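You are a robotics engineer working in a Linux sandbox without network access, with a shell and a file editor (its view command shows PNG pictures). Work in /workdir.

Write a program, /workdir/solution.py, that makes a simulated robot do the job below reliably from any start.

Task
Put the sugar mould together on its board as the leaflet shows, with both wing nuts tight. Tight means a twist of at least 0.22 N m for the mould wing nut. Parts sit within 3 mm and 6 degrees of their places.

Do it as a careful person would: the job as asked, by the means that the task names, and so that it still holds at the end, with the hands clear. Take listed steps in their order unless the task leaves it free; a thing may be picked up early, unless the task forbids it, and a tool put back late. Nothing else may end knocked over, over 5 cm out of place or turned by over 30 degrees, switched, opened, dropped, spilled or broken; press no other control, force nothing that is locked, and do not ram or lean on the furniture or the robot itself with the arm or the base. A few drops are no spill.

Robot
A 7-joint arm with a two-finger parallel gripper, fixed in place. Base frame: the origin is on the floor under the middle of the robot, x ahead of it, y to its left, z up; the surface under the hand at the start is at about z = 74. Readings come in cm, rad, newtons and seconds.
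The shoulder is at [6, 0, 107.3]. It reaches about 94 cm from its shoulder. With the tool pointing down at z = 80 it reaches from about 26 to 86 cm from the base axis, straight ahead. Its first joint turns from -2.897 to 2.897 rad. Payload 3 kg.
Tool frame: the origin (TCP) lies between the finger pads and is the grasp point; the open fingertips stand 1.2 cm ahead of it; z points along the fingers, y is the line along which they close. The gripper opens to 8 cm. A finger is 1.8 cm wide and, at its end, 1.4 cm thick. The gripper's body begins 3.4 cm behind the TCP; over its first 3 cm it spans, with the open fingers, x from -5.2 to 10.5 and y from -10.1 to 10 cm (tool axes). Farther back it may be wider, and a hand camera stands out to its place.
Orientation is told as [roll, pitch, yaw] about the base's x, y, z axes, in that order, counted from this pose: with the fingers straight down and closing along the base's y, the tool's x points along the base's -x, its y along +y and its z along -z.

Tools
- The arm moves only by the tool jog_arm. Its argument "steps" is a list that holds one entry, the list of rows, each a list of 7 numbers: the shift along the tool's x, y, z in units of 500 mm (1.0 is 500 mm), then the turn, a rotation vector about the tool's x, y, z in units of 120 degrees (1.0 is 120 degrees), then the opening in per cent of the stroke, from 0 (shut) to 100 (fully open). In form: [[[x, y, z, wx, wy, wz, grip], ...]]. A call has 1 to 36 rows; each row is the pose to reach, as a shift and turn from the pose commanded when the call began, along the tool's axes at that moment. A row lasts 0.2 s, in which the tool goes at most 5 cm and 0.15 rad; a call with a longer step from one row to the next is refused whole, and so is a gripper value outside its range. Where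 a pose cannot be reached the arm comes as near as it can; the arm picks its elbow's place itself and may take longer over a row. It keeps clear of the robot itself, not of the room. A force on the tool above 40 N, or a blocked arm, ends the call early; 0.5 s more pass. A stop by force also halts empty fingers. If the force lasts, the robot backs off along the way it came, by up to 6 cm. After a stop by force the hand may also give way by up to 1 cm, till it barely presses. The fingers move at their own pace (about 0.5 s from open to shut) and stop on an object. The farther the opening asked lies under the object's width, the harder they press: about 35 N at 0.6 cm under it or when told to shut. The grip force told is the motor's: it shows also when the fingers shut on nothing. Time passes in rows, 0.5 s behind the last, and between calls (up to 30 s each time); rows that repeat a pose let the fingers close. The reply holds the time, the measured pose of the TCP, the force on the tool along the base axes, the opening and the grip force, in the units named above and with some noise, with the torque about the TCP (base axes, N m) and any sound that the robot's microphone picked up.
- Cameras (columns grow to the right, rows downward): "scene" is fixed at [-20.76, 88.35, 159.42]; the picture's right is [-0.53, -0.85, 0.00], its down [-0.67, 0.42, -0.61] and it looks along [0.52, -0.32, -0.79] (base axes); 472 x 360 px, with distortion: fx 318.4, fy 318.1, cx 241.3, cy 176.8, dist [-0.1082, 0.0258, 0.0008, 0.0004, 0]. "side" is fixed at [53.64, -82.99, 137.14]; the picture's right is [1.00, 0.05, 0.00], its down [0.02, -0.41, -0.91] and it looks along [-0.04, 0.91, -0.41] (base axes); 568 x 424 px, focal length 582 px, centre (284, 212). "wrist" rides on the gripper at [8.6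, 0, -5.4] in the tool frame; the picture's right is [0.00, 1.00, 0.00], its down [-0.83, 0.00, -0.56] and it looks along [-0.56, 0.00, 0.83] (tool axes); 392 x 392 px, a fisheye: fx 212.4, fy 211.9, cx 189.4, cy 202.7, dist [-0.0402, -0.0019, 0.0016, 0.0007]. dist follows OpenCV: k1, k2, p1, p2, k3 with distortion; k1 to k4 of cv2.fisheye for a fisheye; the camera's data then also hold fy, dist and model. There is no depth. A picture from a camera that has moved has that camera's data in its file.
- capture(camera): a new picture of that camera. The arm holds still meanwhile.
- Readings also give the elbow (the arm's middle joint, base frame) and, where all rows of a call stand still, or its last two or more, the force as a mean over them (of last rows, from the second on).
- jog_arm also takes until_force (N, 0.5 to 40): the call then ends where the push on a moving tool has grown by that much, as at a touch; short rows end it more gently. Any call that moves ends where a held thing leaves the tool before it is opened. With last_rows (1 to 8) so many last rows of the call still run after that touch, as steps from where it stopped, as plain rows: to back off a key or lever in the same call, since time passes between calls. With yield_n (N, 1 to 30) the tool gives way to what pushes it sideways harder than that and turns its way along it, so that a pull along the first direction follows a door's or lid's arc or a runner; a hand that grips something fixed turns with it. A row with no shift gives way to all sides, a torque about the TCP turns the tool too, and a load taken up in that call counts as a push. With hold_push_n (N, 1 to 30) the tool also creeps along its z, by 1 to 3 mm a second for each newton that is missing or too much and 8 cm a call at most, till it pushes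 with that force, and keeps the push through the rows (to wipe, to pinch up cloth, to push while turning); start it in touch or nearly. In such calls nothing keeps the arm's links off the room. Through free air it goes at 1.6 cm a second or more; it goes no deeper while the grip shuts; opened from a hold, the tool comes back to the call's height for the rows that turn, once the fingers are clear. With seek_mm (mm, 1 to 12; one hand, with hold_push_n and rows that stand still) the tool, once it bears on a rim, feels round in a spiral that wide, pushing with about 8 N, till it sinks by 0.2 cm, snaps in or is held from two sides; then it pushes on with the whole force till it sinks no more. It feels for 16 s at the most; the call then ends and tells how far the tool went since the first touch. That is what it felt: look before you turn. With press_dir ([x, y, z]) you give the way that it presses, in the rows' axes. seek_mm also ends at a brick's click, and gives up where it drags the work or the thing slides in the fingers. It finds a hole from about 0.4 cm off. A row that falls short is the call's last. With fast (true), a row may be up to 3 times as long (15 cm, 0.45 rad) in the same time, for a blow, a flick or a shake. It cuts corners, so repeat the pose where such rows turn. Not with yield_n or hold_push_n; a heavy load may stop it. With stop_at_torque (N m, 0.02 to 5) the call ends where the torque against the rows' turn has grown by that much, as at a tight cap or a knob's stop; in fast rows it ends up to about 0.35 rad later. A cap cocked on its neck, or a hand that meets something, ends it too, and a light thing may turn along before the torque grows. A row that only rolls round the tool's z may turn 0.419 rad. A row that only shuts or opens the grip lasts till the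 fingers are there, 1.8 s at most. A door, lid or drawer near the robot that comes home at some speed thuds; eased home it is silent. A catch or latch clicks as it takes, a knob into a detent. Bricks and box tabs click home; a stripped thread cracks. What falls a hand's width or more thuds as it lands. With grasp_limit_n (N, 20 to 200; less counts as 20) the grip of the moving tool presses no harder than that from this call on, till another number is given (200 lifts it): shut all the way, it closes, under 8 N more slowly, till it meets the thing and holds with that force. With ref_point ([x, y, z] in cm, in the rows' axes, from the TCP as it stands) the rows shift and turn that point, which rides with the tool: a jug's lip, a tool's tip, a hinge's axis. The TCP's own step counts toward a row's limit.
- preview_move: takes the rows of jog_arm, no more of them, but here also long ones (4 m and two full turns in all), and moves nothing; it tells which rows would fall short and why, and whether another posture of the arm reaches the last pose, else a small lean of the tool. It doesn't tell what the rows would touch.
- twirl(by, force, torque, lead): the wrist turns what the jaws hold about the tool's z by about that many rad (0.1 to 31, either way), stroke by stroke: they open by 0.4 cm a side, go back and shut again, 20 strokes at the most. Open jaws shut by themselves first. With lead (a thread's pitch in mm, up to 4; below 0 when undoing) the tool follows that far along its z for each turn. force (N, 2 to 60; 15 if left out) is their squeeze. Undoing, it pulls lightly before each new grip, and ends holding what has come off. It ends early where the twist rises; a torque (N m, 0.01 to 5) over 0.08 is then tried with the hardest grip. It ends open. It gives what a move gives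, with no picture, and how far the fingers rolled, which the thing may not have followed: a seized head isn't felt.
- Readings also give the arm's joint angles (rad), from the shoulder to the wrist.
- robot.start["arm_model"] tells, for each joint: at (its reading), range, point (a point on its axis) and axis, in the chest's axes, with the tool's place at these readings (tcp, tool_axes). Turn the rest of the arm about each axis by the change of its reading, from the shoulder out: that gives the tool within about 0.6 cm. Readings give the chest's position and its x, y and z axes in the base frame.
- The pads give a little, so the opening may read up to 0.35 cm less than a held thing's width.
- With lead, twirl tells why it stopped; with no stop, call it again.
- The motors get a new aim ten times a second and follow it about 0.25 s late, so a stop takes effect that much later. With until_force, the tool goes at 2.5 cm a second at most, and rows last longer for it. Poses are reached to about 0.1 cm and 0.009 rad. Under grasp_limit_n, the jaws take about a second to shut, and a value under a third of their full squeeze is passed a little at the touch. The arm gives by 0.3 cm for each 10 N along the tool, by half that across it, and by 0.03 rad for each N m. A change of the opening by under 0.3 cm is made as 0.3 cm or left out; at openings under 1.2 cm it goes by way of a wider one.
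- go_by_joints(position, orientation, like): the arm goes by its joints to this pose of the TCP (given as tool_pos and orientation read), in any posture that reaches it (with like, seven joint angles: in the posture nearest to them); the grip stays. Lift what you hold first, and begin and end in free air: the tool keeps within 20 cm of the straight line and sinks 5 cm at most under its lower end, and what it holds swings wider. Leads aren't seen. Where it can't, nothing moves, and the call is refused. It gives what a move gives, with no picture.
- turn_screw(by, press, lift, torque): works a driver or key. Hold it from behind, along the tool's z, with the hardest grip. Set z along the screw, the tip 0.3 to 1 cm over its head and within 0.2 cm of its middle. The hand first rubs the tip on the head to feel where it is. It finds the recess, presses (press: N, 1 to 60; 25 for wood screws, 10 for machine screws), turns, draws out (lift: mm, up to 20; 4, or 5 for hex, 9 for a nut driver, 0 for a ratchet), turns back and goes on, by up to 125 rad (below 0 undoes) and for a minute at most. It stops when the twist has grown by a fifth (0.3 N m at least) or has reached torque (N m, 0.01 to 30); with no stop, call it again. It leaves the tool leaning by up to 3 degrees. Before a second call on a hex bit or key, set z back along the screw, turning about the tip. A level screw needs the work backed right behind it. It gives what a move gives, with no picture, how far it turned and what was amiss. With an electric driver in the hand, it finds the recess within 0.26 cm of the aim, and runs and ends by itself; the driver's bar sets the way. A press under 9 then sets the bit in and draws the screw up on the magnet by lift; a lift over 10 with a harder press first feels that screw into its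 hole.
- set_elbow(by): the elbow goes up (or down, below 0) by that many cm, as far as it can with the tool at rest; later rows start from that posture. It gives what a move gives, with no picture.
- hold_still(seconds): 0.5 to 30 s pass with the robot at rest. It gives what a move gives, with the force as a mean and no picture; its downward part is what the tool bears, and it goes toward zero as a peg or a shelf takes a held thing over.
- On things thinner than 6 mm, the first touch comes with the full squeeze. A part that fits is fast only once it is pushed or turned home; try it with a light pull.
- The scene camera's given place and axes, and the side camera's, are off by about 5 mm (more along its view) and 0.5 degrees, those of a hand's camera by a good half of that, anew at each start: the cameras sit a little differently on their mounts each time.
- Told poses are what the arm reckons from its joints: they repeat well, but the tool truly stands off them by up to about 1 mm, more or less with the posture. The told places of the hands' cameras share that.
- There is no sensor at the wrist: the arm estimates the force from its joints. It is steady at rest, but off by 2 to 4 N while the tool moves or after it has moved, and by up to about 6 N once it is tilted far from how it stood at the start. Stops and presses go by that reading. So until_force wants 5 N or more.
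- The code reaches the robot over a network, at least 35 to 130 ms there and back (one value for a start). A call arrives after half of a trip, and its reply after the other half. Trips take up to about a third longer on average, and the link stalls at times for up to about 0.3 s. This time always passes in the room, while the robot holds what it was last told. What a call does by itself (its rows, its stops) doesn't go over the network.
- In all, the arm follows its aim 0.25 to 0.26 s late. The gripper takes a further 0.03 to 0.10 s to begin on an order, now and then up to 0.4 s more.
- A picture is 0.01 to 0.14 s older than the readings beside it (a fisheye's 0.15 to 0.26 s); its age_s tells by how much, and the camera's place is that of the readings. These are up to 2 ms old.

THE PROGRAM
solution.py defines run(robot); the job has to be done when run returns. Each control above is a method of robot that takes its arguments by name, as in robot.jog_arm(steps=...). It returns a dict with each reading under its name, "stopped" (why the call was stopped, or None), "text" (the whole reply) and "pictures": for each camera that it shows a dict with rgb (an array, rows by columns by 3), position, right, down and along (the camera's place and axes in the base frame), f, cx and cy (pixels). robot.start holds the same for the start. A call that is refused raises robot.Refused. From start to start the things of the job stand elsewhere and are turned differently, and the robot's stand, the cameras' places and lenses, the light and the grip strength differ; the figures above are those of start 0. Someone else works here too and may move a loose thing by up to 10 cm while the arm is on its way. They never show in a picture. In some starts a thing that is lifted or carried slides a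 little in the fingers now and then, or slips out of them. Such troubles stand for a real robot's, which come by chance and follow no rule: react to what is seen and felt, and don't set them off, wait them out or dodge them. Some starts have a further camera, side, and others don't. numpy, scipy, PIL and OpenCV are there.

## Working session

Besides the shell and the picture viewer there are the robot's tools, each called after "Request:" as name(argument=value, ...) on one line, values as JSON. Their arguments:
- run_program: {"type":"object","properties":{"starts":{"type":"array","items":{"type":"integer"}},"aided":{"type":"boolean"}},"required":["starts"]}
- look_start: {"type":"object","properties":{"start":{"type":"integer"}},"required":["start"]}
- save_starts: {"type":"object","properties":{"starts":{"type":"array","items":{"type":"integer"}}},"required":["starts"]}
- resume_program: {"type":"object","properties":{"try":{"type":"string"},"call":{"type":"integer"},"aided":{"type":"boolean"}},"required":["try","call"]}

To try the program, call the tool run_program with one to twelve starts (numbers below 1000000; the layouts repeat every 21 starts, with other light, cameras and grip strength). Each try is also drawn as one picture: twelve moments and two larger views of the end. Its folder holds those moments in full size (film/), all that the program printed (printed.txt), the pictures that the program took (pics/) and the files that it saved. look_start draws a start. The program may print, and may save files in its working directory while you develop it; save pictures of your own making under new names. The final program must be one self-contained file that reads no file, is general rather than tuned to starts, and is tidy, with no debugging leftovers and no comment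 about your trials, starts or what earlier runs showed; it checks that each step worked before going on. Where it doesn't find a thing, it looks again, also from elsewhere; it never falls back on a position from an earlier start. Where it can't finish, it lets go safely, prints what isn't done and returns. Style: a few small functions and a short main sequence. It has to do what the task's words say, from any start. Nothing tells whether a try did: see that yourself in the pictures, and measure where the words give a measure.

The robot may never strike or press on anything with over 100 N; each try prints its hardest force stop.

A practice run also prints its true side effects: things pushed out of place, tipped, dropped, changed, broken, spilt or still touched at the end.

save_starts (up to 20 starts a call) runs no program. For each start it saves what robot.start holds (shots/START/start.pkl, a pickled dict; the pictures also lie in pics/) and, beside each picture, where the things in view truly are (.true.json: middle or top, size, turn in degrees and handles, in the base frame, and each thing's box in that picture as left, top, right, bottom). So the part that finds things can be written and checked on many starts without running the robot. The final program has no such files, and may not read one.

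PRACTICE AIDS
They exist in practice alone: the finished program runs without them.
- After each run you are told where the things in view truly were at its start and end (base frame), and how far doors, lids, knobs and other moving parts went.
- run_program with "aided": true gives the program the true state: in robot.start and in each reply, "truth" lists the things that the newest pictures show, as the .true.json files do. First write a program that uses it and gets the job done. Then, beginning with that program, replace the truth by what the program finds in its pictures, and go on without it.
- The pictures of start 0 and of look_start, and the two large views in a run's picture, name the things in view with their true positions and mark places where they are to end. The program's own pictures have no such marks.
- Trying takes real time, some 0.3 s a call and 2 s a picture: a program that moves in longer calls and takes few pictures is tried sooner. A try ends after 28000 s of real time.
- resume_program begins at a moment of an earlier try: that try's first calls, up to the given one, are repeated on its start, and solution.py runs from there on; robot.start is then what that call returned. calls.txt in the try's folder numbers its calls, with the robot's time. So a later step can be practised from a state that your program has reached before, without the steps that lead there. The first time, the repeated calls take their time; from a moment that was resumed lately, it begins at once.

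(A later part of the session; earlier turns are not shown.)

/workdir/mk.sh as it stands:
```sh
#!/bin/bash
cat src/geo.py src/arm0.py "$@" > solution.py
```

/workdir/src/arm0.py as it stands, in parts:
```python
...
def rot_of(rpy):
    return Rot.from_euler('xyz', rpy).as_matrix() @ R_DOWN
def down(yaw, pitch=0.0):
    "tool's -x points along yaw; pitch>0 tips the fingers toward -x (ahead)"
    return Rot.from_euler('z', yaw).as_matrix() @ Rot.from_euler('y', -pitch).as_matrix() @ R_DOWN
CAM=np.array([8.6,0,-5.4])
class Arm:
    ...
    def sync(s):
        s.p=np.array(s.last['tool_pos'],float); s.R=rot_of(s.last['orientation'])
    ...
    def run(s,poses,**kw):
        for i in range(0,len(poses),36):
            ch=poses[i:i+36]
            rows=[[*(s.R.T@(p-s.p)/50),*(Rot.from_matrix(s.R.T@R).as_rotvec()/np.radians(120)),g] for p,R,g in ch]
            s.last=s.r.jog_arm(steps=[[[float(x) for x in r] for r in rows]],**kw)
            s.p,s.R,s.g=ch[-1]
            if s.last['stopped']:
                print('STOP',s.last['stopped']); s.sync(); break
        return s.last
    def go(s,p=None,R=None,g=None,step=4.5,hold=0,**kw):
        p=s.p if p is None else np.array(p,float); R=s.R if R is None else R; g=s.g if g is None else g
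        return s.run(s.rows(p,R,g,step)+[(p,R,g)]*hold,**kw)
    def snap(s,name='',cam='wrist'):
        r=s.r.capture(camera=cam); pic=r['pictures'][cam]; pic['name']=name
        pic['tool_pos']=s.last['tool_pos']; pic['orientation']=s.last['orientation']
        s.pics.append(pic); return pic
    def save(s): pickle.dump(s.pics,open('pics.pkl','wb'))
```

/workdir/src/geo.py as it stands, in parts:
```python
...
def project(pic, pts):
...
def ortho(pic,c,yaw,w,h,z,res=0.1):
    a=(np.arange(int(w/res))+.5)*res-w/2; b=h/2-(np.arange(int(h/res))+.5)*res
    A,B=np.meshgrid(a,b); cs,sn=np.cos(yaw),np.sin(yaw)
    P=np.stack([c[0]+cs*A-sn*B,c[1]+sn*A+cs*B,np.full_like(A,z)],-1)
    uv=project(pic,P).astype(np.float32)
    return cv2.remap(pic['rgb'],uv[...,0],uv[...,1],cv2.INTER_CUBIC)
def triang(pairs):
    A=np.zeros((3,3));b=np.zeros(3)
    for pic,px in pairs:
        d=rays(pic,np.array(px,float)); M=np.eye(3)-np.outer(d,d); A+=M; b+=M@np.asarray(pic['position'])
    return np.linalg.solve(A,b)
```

View /workdir/v/m_wrist.jpg

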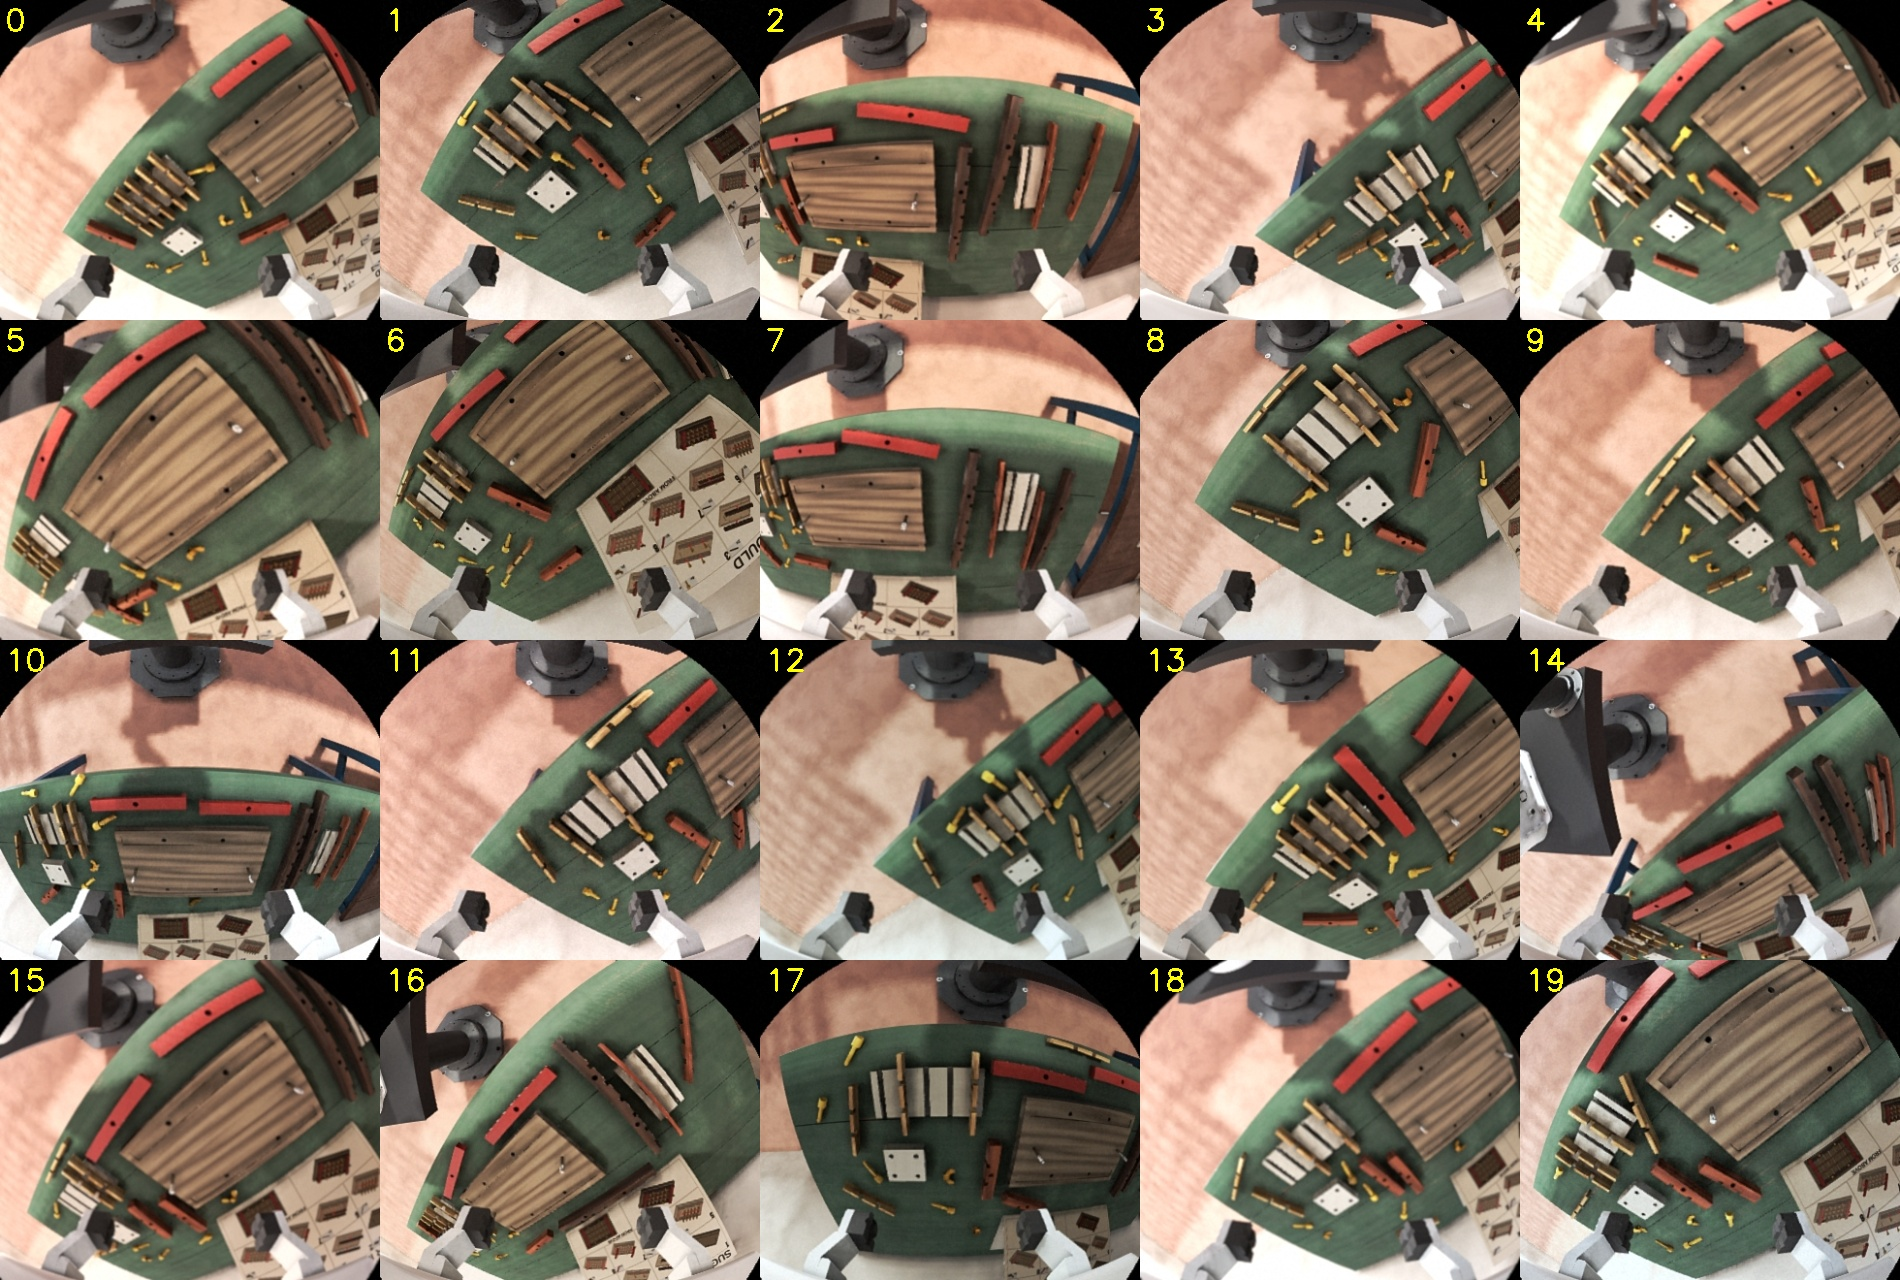

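View /workdir/v/m_scene.jpg

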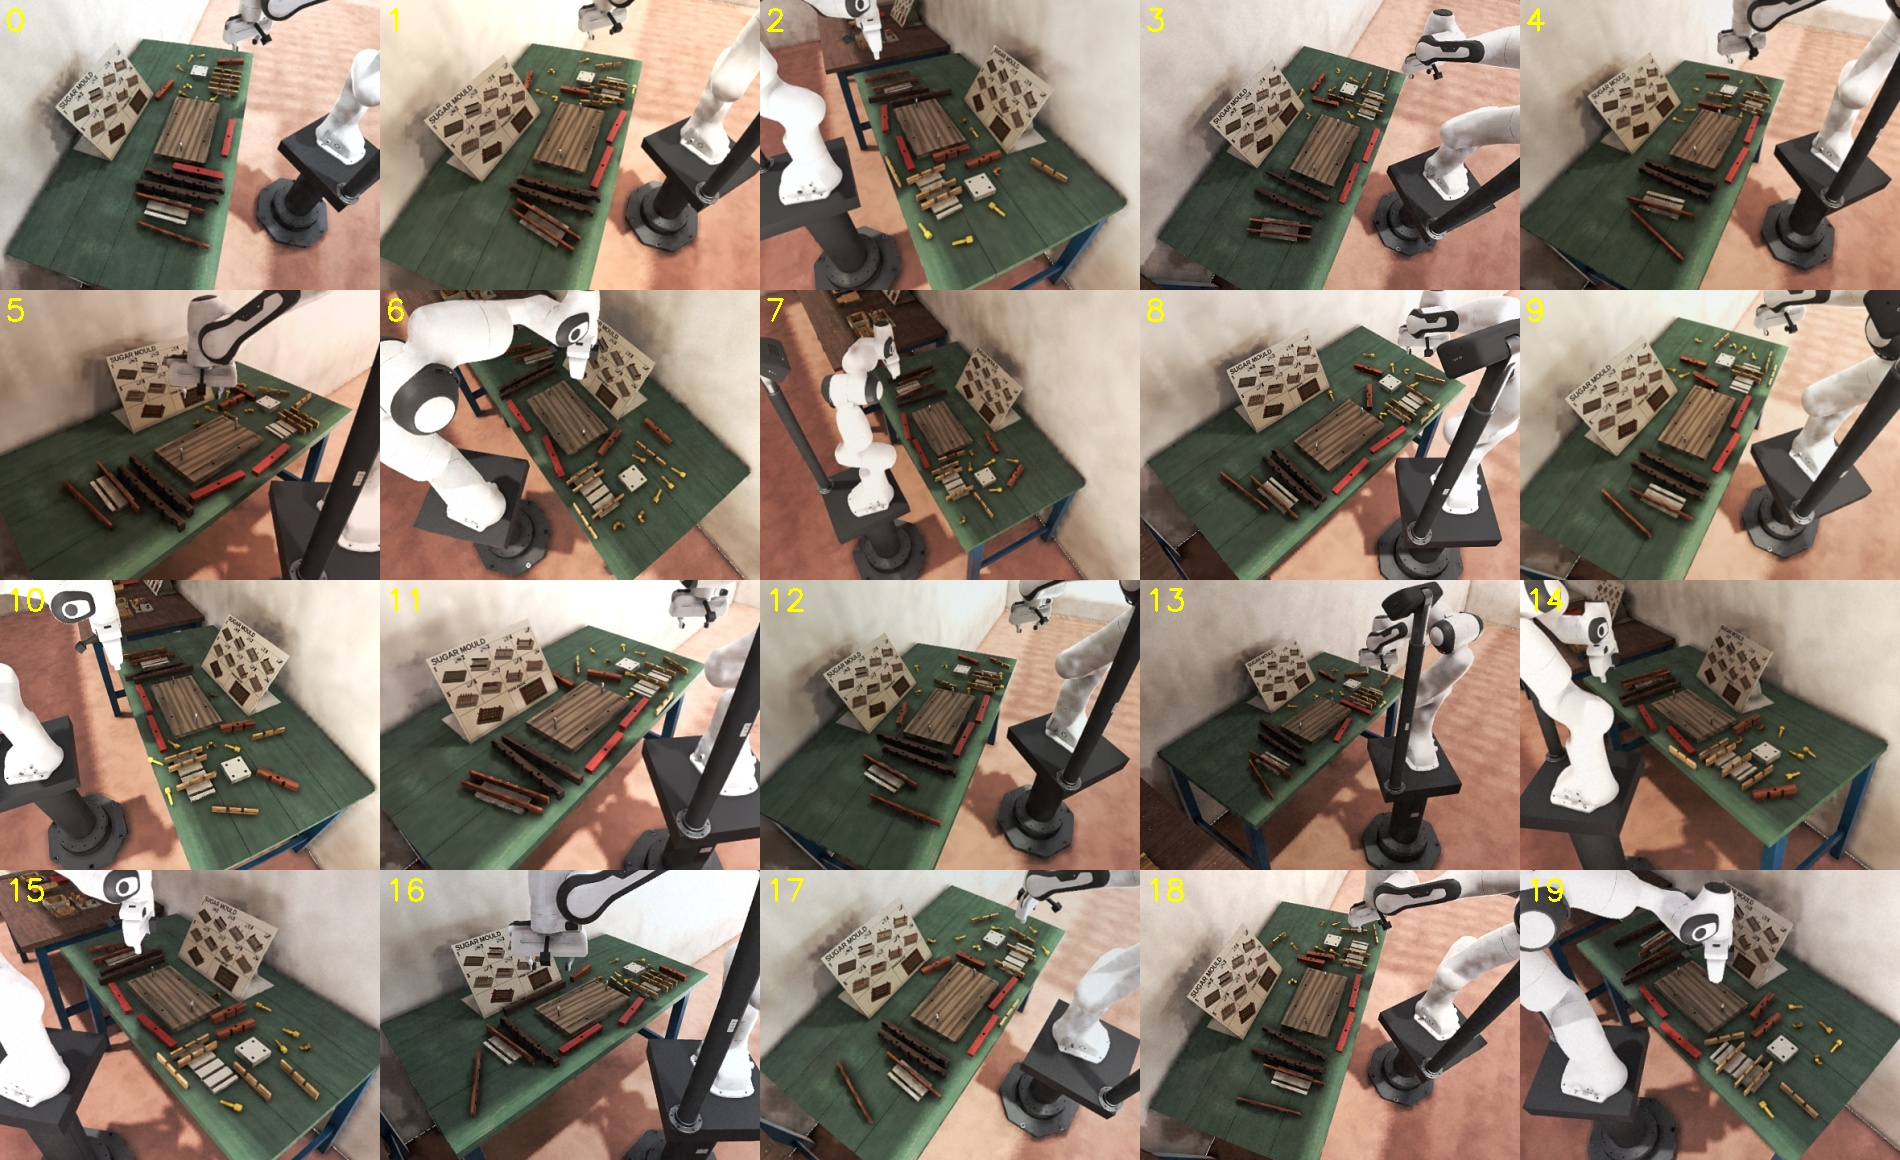

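```bash
cd /workdir && python3 - <<'E'
import sys; sys.path.insert(0,'src')
from geo import *
import pickle
P=pickle.load(open('shots/0/start.pkl','rb'))['pictures']
S=lambda x,y:(90+(x+.5)/3-.5,60+(y+.5)/3-.5); C=lambda x,y:(50+(x+.5)/4-.5,40+(y+.5)/4-.5)
for n,a,b in [('nut1',(825,552),(733,266)),('nut2',(1140,700),(799,117)),('peg',(1130,650),(747,128))]:
    print(n,triang([(P['side'],S(*a)),(P['scene'],C(*b))]).round(1))
E
python3 - <<'E'
import re
s=open('/workdir/src/arm0.py').read()
s=s.replace("""print('STOP',s.last['stopped']); s.sync(); break
""","""print('STOP',s.last['stopped']); s.sync(); break
            if np.linalg.norm(s.p-s.last['tool_pos'])>0.6 or Rot.from_matrix(s.R.T@rot_of(s.last['orientation'])).magnitude()>0.04:
                print('SHORT',s.p,s.last['text'].replace('\\n',' | ')); s.sync(); break
""")
open('/workdir/src/arm0.py','w').write(s)
E
cat > src/x1.py <<'E'
def run(robot):
    a=Arm(robot)
    def view(name,c,yaw,back=3.0,z=80.5,pitch=0,lift=True):
        yaw=np.radians(yaw); R=down(yaw,np.radians(pitch)); f=np.array([np.cos(yaw),np.sin(yaw),0])
        p=np.array([c[0],c[1],0])-f*back-R@CAM; p[2]=z
        if lift:
            a.go([*a.p[:2],88]); a.go([*p[:2],88],R)
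        a.go(p,R,hold=1); a.snap(name)
    B=np.array([41.8,51.9]); ex=np.array([.7071,-.7071]); ey=np.array([.7071,.7071])
    for yaw in (45,-45): view('board',B,yaw,back=4,z=95)
    for u in (-13,0,13):
        for v in (-7,7): view('board',B+ex*u+ey*v,45,z=84.5,lift=False)
    for yaw in (45,-45,135): view('stud',B+ex*13.4,yaw,back=8,z=84.5,lift=False)
    for yaw in (45,-45,135): view('nut1',[66.0,39.3],yaw,back=4,z=79)
    for yaw in (45,0,-45): view('peg',[62.5,43.0],yaw,back=3,z=79,lift=yaw==45)
    for yaw in (61,-29,-119): view('block',[71.8,7.6],yaw,back=6)
    for yaw in (45,-45,): view('slat',[64.8,14.6],yaw+180*(yaw<0),back=7)
    for yaw in (44,134): view('bar',[29,40.5],yaw,back=6,z=81)
    for u in (-12,0,12): view('rail',np.array([20.7,67.2])+ey*u,135,back=4,z=81,lift=u==-12)
    for u in (-12,0,12): view('rail',np.array([18,71.8])+ey*u,-45,back=7,z=84.5,lift=u==-12)
    for u in (-12,0,12): view('rail',np.array([18,71.8])+ey*u,45,back=2,z=81,lift=u==-12)
    for u in (-8,0): view('comb',np.array([5.1,80.8])+ey*u,130,back=8,z=81,lift=u==-8)
    a.save()
E
./mk.sh src/x1.py
```

```text
nut1 [66.4 38.2 75.1]
nut2 [85.6 18.  74.8]
peg [86.5 24.4 75. ]
```

Request:
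run_program(starts=[0])

```text
start 0: the program ran to its end; ended at 131 s after 104 calls; force stops 0; side effects: none; picture: runs/004_start0/film.png
truly, at the start (base frame, cm): side rail middle [20.7, 67.2, 75.6], turned 42.0 degrees; end block middle [69.8, 49.8, 75.4], turned 30.0 degrees; long comb middle [5.1, 80.8, 75.4], turned -140.0 degrees; red clamp bar middle [21.5, 60.5, 75.0], turned -45.0 degrees; side rail middle [18.0, 71.8, 75.6], turned 45.0 degrees; end block middle [71.8, 7.6, 75.4], turned -29.0 degrees; long comb middle [15.4, 76.3, 75.8], turned 43.0 degrees; red clamp bar middle [29.0, 40.5, 75.0], turned 44.0 degrees; cross slat middle [53.5, 26.0, 75.8], turned -45.0 degrees; cross slat middle [56.4, 23.1, 75.8], turned -45.0 degrees; cross slat middle [59.2, 20.3, 75.8], turned -45.0 degrees; cross slat middle [62.0, 17.5, 75.8], turned -45.0 degrees; cross slat middle [64.8, 14.6, 75.8], turned -45.0 degrees; yellow locking peg middle [52.4, 31.5, 74.7], turned -159.0 degrees; yellow locking peg middle [62.5, 43.0, 74.7], turned 118.0 degrees; yellow locking peg middle [81.5, 34.1, 74.7], turned 105.0 degrees
truly, at the end (base frame, cm): side rail middle [20.7, 67.2, 75.6], turned 42.0 degrees; end block middle [69.8, 49.8, 75.4], turned 30.0 degrees; long comb middle [5.1, 80.8, 75.4], turned -140.0 degrees; red clamp bar middle [21.5, 60.5, 75.0], turned -45.0 degrees; side rail middle [18.0, 71.8, 75.6], turned 45.0 degrees; end block middle [71.8, 7.6, 75.4], turned -29.0 degrees; long comb middle [15.4, 76.3, 75.8], turned 43.0 degrees; red clamp bar middle [29.0, 40.5, 75.0], turned 44.0 degrees; cross slat middle [53.5, 26.0, 75.8], turned -45.0 degrees; cross slat middle [56.4, 23.1, 75.8], turned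 -45.0 degrees; cross slat middle [59.2, 20.3, 75.8], turned -45.0 degrees; cross slat middle [62.0, 17.5, 75.8], turned -45.0 degrees; cross slat middle [64.8, 14.6, 75.8], turned -45.0 degrees; yellow locking peg middle [52.4, 31.5, 74.7], turned -159.0 degrees; yellow locking peg middle [62.5, 43.0, 74.7], turned 118.0 degrees; yellow locking peg middle [81.5, 34.1, 74.7], turned 105.0 degrees
SHORT [25.93250881 78.93789119 81.        ] time_s: 105.6 | tool_pos: [25.38, 78.11, 80.99] | orientation: [0.002, -0.002, 2.353] | contact_force: [-0.1, 0.9, 0.3] | moment: [-0.21, 0.02, -0.01] | gripper_width: 7.99 | finger_force: 0.1 | joint angles: [1.208, 1.408, 0.429, 0.482, -0.44, 1.295, -0.944] | elbow: [14.32, 31.5, 105.02] | out of reach, approached as far as the arm can: row 3 (row 3: the arm is stretched; short by 0.9 cm and 0.0 rad) | joints allow a turn about the tool's z of: [3.142, -2.618] | chest position: [0.02, -0.01, 107.3] | chest axes: [[1.0, 0.0, 0.0], [0.0, 1.0, 0.0], [0.0, 0.0, 1.0]]
SHORT [27.61657085 79.15382915 84.5       ] time_s: 116.3 | tool_pos: [26.49, 78.05, 84.51] | orientation: [0.002, 0.0, -0.782] | contact_force: [-1.1, 0.3, 0.4] | moment: [-0.18, 0.03, -0.1] | gripper_width: 7.99 | finger_force: 0.0 | joint angles: [1.433, 1.346, -0.407, 0.504, 0.408, 1.33, 2.016] | elbow: [13.7, 31.7, 106.9] | out of reach, approached as far as the arm can: row 3 (row 3: joint 7 at its end (1 is at the shoulder); short by 1.6 cm and 0.0 rad) | joints allow a turn about the tool's z of: [0.0, -5.76] | chest position: [0.02, -0.01, 107.3] | chest axes: [[1.0, -0.0002, 0.0], [0.0002, 1.0, 0.0], [0.0, 0.0, 1.0]]
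SHORT [31.15210476 84.95210476 81.        ] time_s: 124.3 | tool_pos: [24.52, 78.36, 81.01] | orientation: [0.002, -0.002, 0.784] | contact_force: [1.6, 1.0, -0.3] | moment: [-0.19, 0.17, 0.09] | gripper_width: 7.99 | finger_force: 0.0 | joint angles: [1.358, 1.36, -0.061, 0.529, 0.065, 1.251, 0.541] | elbow: [13.39, 31.8, 105.91] | out of reach, approached as far as the arm can: row 1 (row 1: the arm is stretched; short by 1.4 cm and 0.0 rad) | joints allow a turn about the tool's z of: [1.571, -4.189] | chest position: [0.02, -0.02, 107.3] | chest axes: [[1.0, 0.0, 0.0], [0.0, 1.0, 0.0001], [0.0, -0.0001, 1.0]]
SHORT [ 4.71432743 81.25962667 81.        ] time_s: 130.9 | tool_pos: [4.11, 80.41, 80.95] | orientation: [0.0, 0.004, 2.269] | contact_force: [0.2, 1.0, 2.6] | moment: [-0.14, -0.07, 0.0] | gripper_width: 7.99 | finger_force: 0.1 | joint angles: [1.538, 1.379, 0.195, 0.503, -0.202, 1.272, -0.634] | elbow: [5.48, 32.6, 105.39] | out of reach, approached as far as the arm can: row 2 (row 2: the arm is stretched; short by 0.9 cm and 0.0 rad) | joints allow a turn about the tool's z of: [2.793, -2.967] | chest position: [0.02, -0.01, 107.3] | chest axes: [[1.0, 0.0, 0.0], [0.0, 1.0, 0.0], [0.0, 0.0, 1.0]]
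```

```bash
cd /workdir && cat > dv.py <<'E'
import sys; sys.path.insert(0,'/workdir/src')
from geo import *
import pickle,glob
def load(run):
    return pickle.load(open(glob.glob(f'/workdir/runs/{run}*/pics.pkl')[0],'rb'))
def aim(pic,c,w,n=600,h=None,gamma=0.75):
    "virtual pinhole view centred on c, w cm wide at c, z up"
    h=h or w; p=np.asarray(pic['position']); d=np.asarray(c,float)-p; d/=np.linalg.norm(d)
    r=-np.asarray(pic['right']); r=r-d*(r@d); r/=np.linalg.norm(r); dn=np.cross(d,r)
    A,B=np.meshgrid(np.linspace(-w/2,w/2,n),np.linspace(-h/2,h/2,int(n*h/w)))
    uv=project(pic,np.asarray(c)+A[...,None]*r+B[...,None]*dn).astype(np.float32)
    return gam(cv2.remap(pic['rgb'],uv[...,0],uv[...,1],cv2.INTER_CUBIC),gamma)
def gam(im,g=0.75): return (255*(im/255.)**g).astype(np.uint8)
def sheet(ims,cols,out='v/a.jpg',labels=None):
    H=max(i.shape[0] for i in ims); W=max(i.shape[1] for i in ims)
    rows=(len(ims)+cols-1)//cols; S=np.zeros((rows*H,cols*W,3),np.uint8)
    for k,i in enumerate(ims):
        y,x=k//cols*H,k%cols*W; S[y:y+i.shape[0],x:x+i.shape[1]]=i
        if labels: cv2.putText(S,str(labels[k]),(x+3,y+16),0,.55,(0,255,255),1,cv2.LINE_AA)
    cv2.imwrite('/workdir/'+out,S[...,::-1],[cv2.IMWRITE_JPEG_QUALITY,92])
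E
python3 - <<'E'
from dv import *
P=load('004')
for i,p in enumerate(P): print(i,p['name'],end='; ')
ims=[aim(P[i],[66.4,38.2,75],6,450) for i in (11,12,13)]+[aim(P[i],[62.5,43,74.8],8,450) for i in (14,15,16)]+[aim(P[i],[51.3,42.4,79],8,450) for i in (8,9,10)]
sheet(ims,3)
E
```

```text
0 board; 1 board; 2 board; 3 board; 4 board; 5 board; 6 board; 7 board; 8 stud; 9 stud; 10 stud; 11 nut1; 12 nut1; 13 nut1; 14 peg; 15 peg; 16 peg; 17 block; 18 block; 19 block; 20 slat; 21 slat; 22 bar; 23 bar; 24 rail; 25 rail; 26 rail; 27 rail; 28 rail; 29 rail; 30 rail; 31 rail; 32 rail; 33 comb; 34 comb; 
```

View /workdir/v/a.jpg

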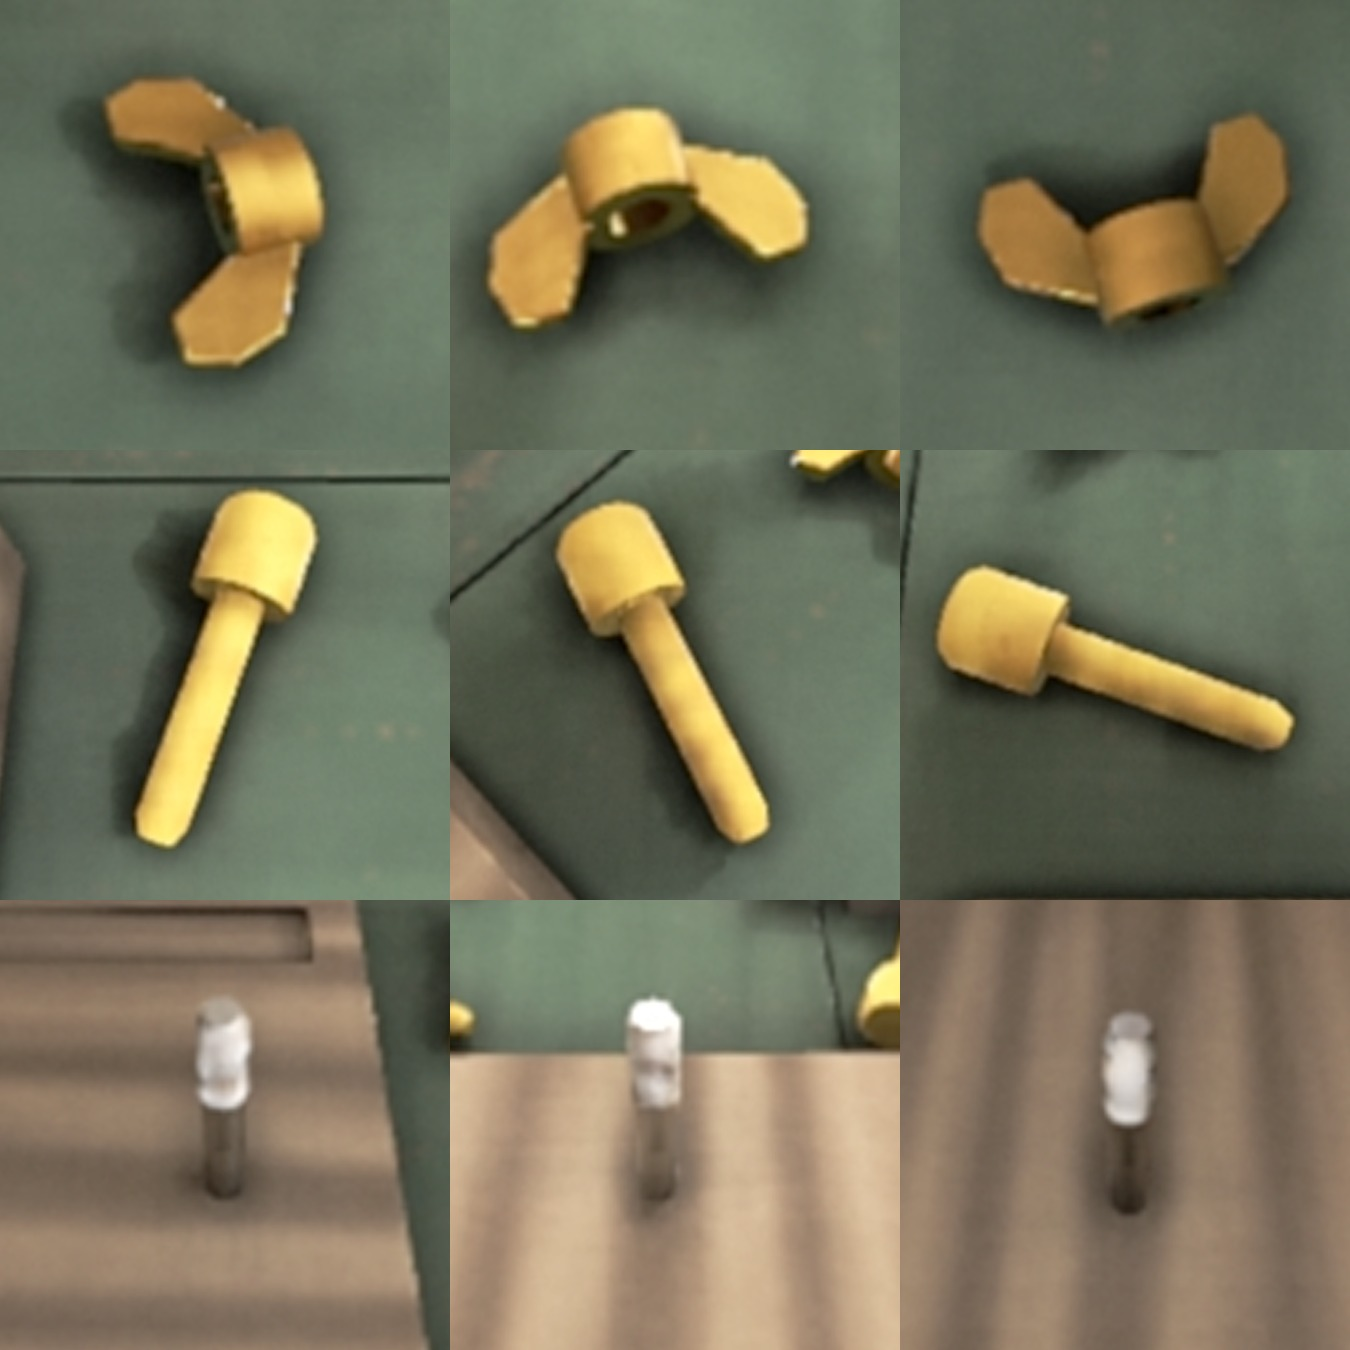

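```bash
cd /workdir && python3 - <<'E'
from dv import *
P=load('004')
ey=np.array([.7071,.7071,0])
ims=[aim(P[i],[71.8,7.6,75.5],18,700,9) for i in (18,19)]+[aim(P[20],[64.8,14.6,75.8],18,700,14),aim(P[21],[64.8,14.6,75.8],18,700,9)]+[aim(P[i],[29,40.5,75],24,700,12) for i in (22,)]+[aim(P[34],[5.1,80.8,75.4],28,700,12)]
ims=[i[:350] for i in ims]
ims+=[aim(P[i],np.array([20.7,67.2,75.6])+ey*u,16,700,8,0.5) for i,u in ((24,-11),(25,0))]
ims+=[aim(P[i],np.array([19.5,69.5,75.6])+ey*u,16,700,8,0.5) for i,u in ((27,-11),(28,0))]
sheet(ims,2)
E
```

```text
(no output)
```

View /workdir/v/a.jpg

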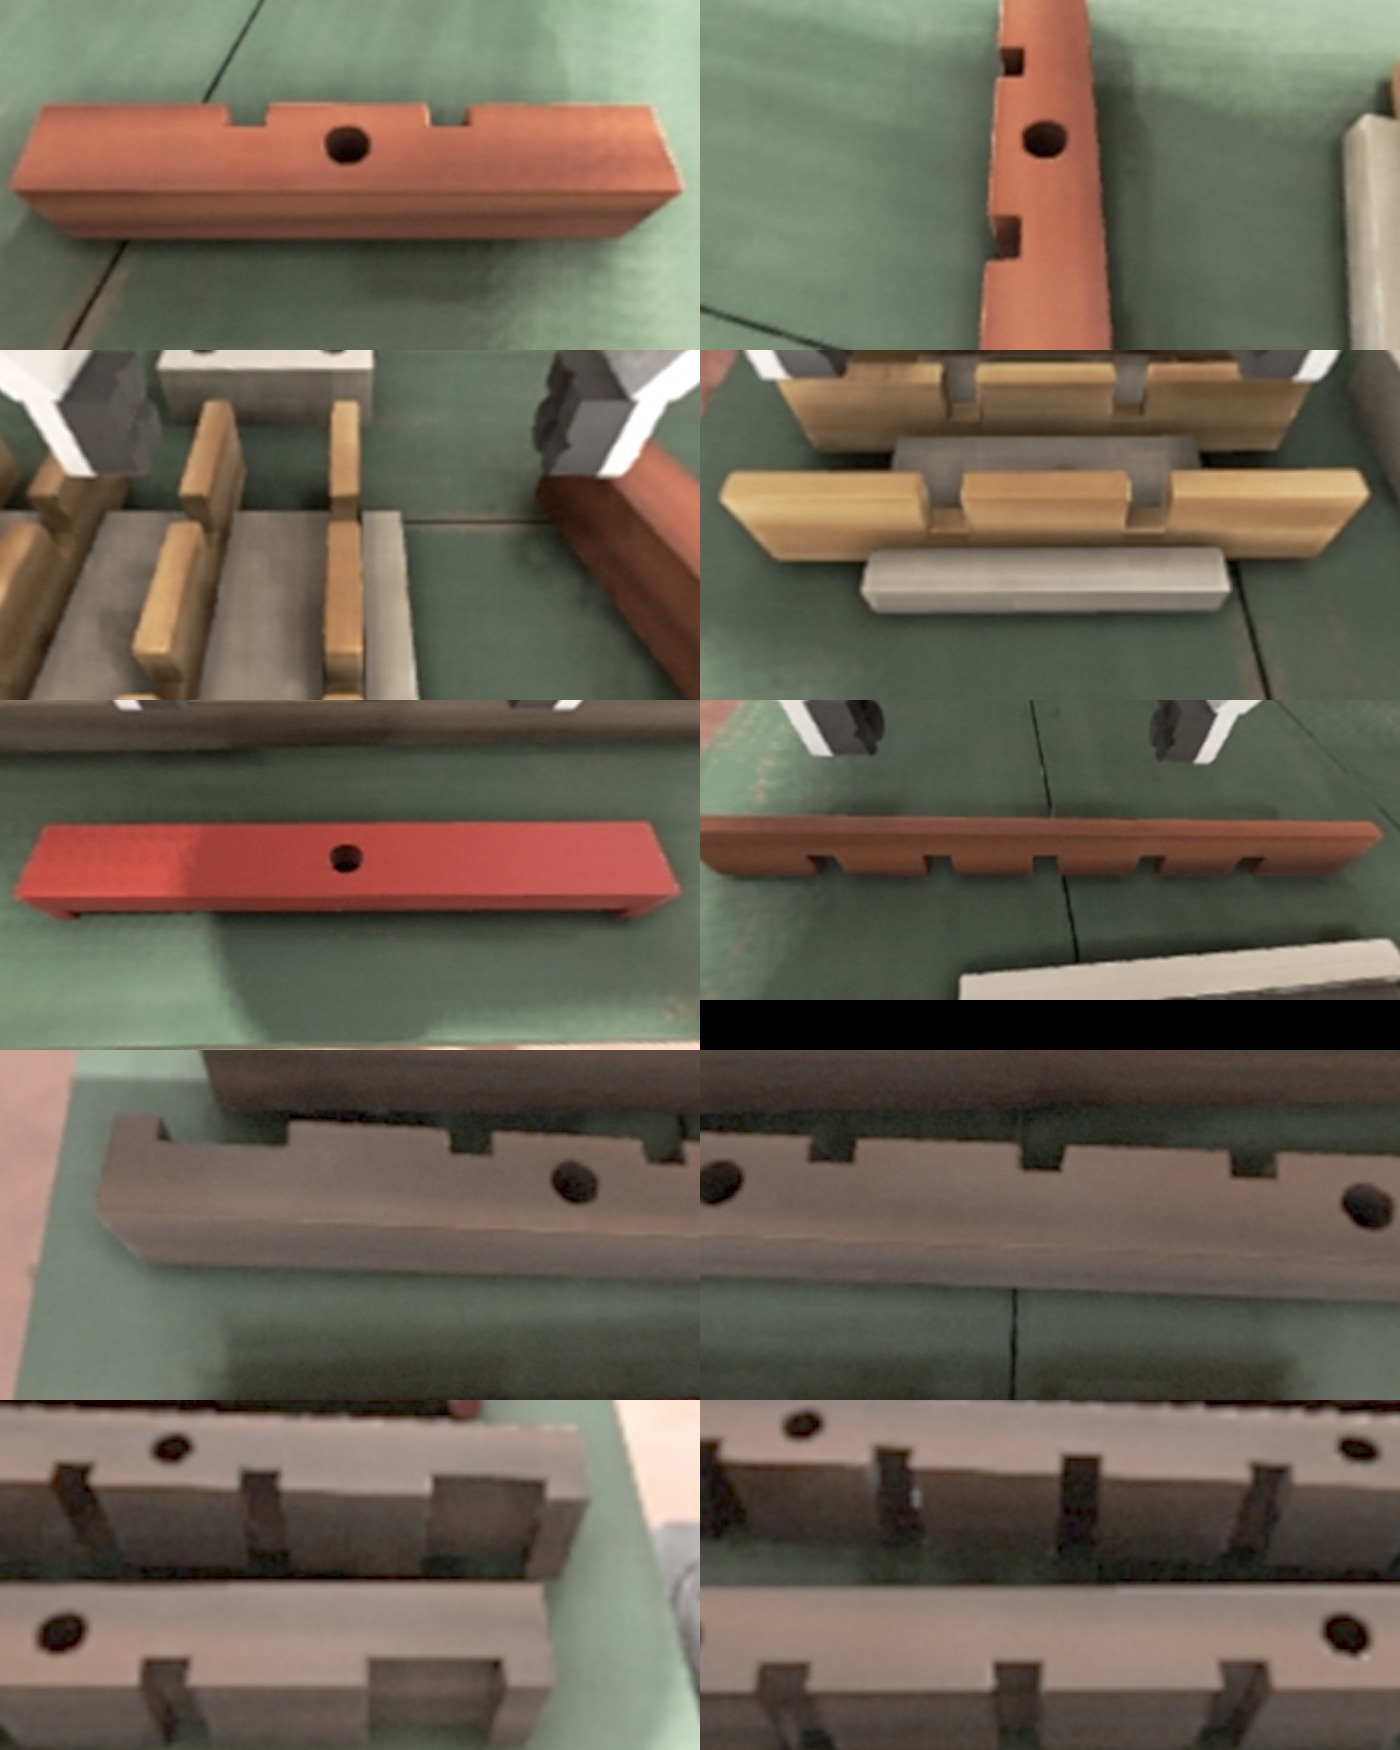

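```bash
cd /workdir && python3 - <<'E'
from dv import *
P=load('004')
a=gam(ortho(P[0],[41.8,51.9],-np.pi/4,38,26,76.4,0.05))
b=gam(ortho(P[6],[41.8+9.2-5,51.9-9.2-5],-np.pi/4,19,13,76.4,0.025))
L=load('003')
TL,TR,BL,BR=map(np.array,([55.1,96.4,100.7],[82.1,64.7,100.4],[43.7,87.1,74.9],[71.1,55.3,74.9]))
def leaf(pic,u0,u1,v0,v1,n=760):
    U,V=np.meshgrid(np.linspace(u0,u1,n),np.linspace(v1,v0,int(n*(v1-v0)*29.7/42/(u1-u0))))
    uv=project(pic,BL+(BR-BL)*U[...,None]+(TL-BL)*V[...,None]).astype(np.float32)
    return gam(cv2.remap(pic['rgb'],uv[...,0],uv[...,1],cv2.INTER_CUBIC),.6)
sheet([a,b,leaf(L[10],.55,.95,0.0,.35),leaf(L[9],.1,.5,0,.35)],2)
E
```

```text
(no output)
```

View /workdir/v/a.jpg

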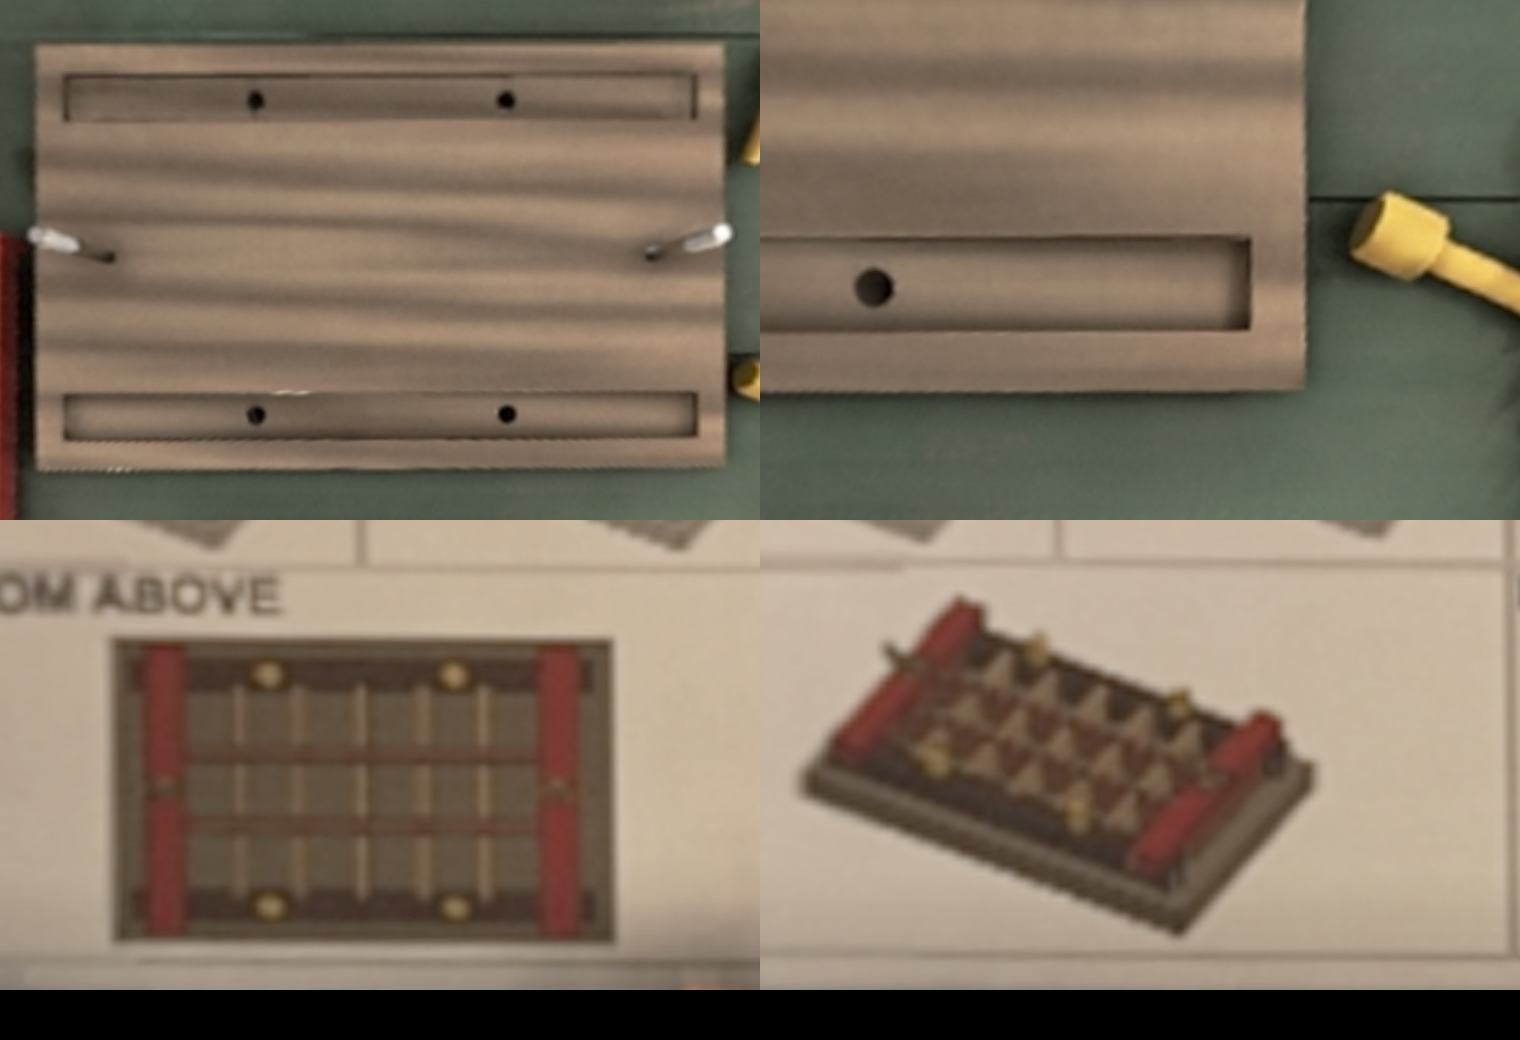

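```bash
cd /workdir; cat >> dv.py <<'E'
import json
def truth(s):
    T={}
    for c in ['scene','wrist','side']:
        for t in json.load(open(f'/workdir/shots/{s}/pics/000_{c}.true.json'))['things']:
            T[(t['name'],tuple(t['centre']))]=t
    return list(T.values())
E
python3 - <<'E'
from dv import *
for s in range(20):
    out=[]
    for t in truth(s):
        c=np.array(t['centre'][:2])-[6,0]; r=np.hypot(*c)
        if r>78 or r<30:
            yaw=t['yaw']+(90 if t['size'][1]>t['size'][0] else 0); L=max(t['size'])
            d=np.array([np.cos(np.radians(yaw)),np.sin(np.radians(yaw))])
            ang=np.degrees(np.arccos(abs(d@c)/r))
            rmin=min(np.hypot(*(c+d*u)) for u in np.linspace(-L/2+1,L/2-1,30))
            out.append(f"{t['name'].split()[-1]} r{r:.0f} min{rmin:.0f} ang{ang:.0f}")
    print(s,'; '.join(out))
E
```

```text
0 block r81 min80 ang82; comb r81 min74 ang51; peg r83 min83 ang81
1 block r85 min83 ang67
2 slat r26 min24 ang68; slat r83 min79 ang46
3 block r79 min78 ang73
4 comb r82 min79 ang71
5 bar r28 min28 ang87; peg r80 min79 ang57
6 comb r82 min76 ang58; comb r82 min80 ang72
7 comb r84 min77 ang49; rail r86 min80 ang58
8 comb r82 min74 ang42
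9 
10 block r87 min81 ang23; slat r89 min82 ang9
11 slat r29 min26 ang60; peg r79 min79 ang70
12 peg r85 min84 ang51
13 block r80 min74 ang10
14 comb r80 min74 ang55
15 comb r79 min75 ang65; peg r79 min78 ang38
16 comb r78 min78 ang87
17 comb r84 min80 ang70; slat r25 min24 ang74
18 comb r82 min74 ang44; slat r89 min88 ang83
19 bar r28 min27 ang75; peg r82 min80 ang20
```

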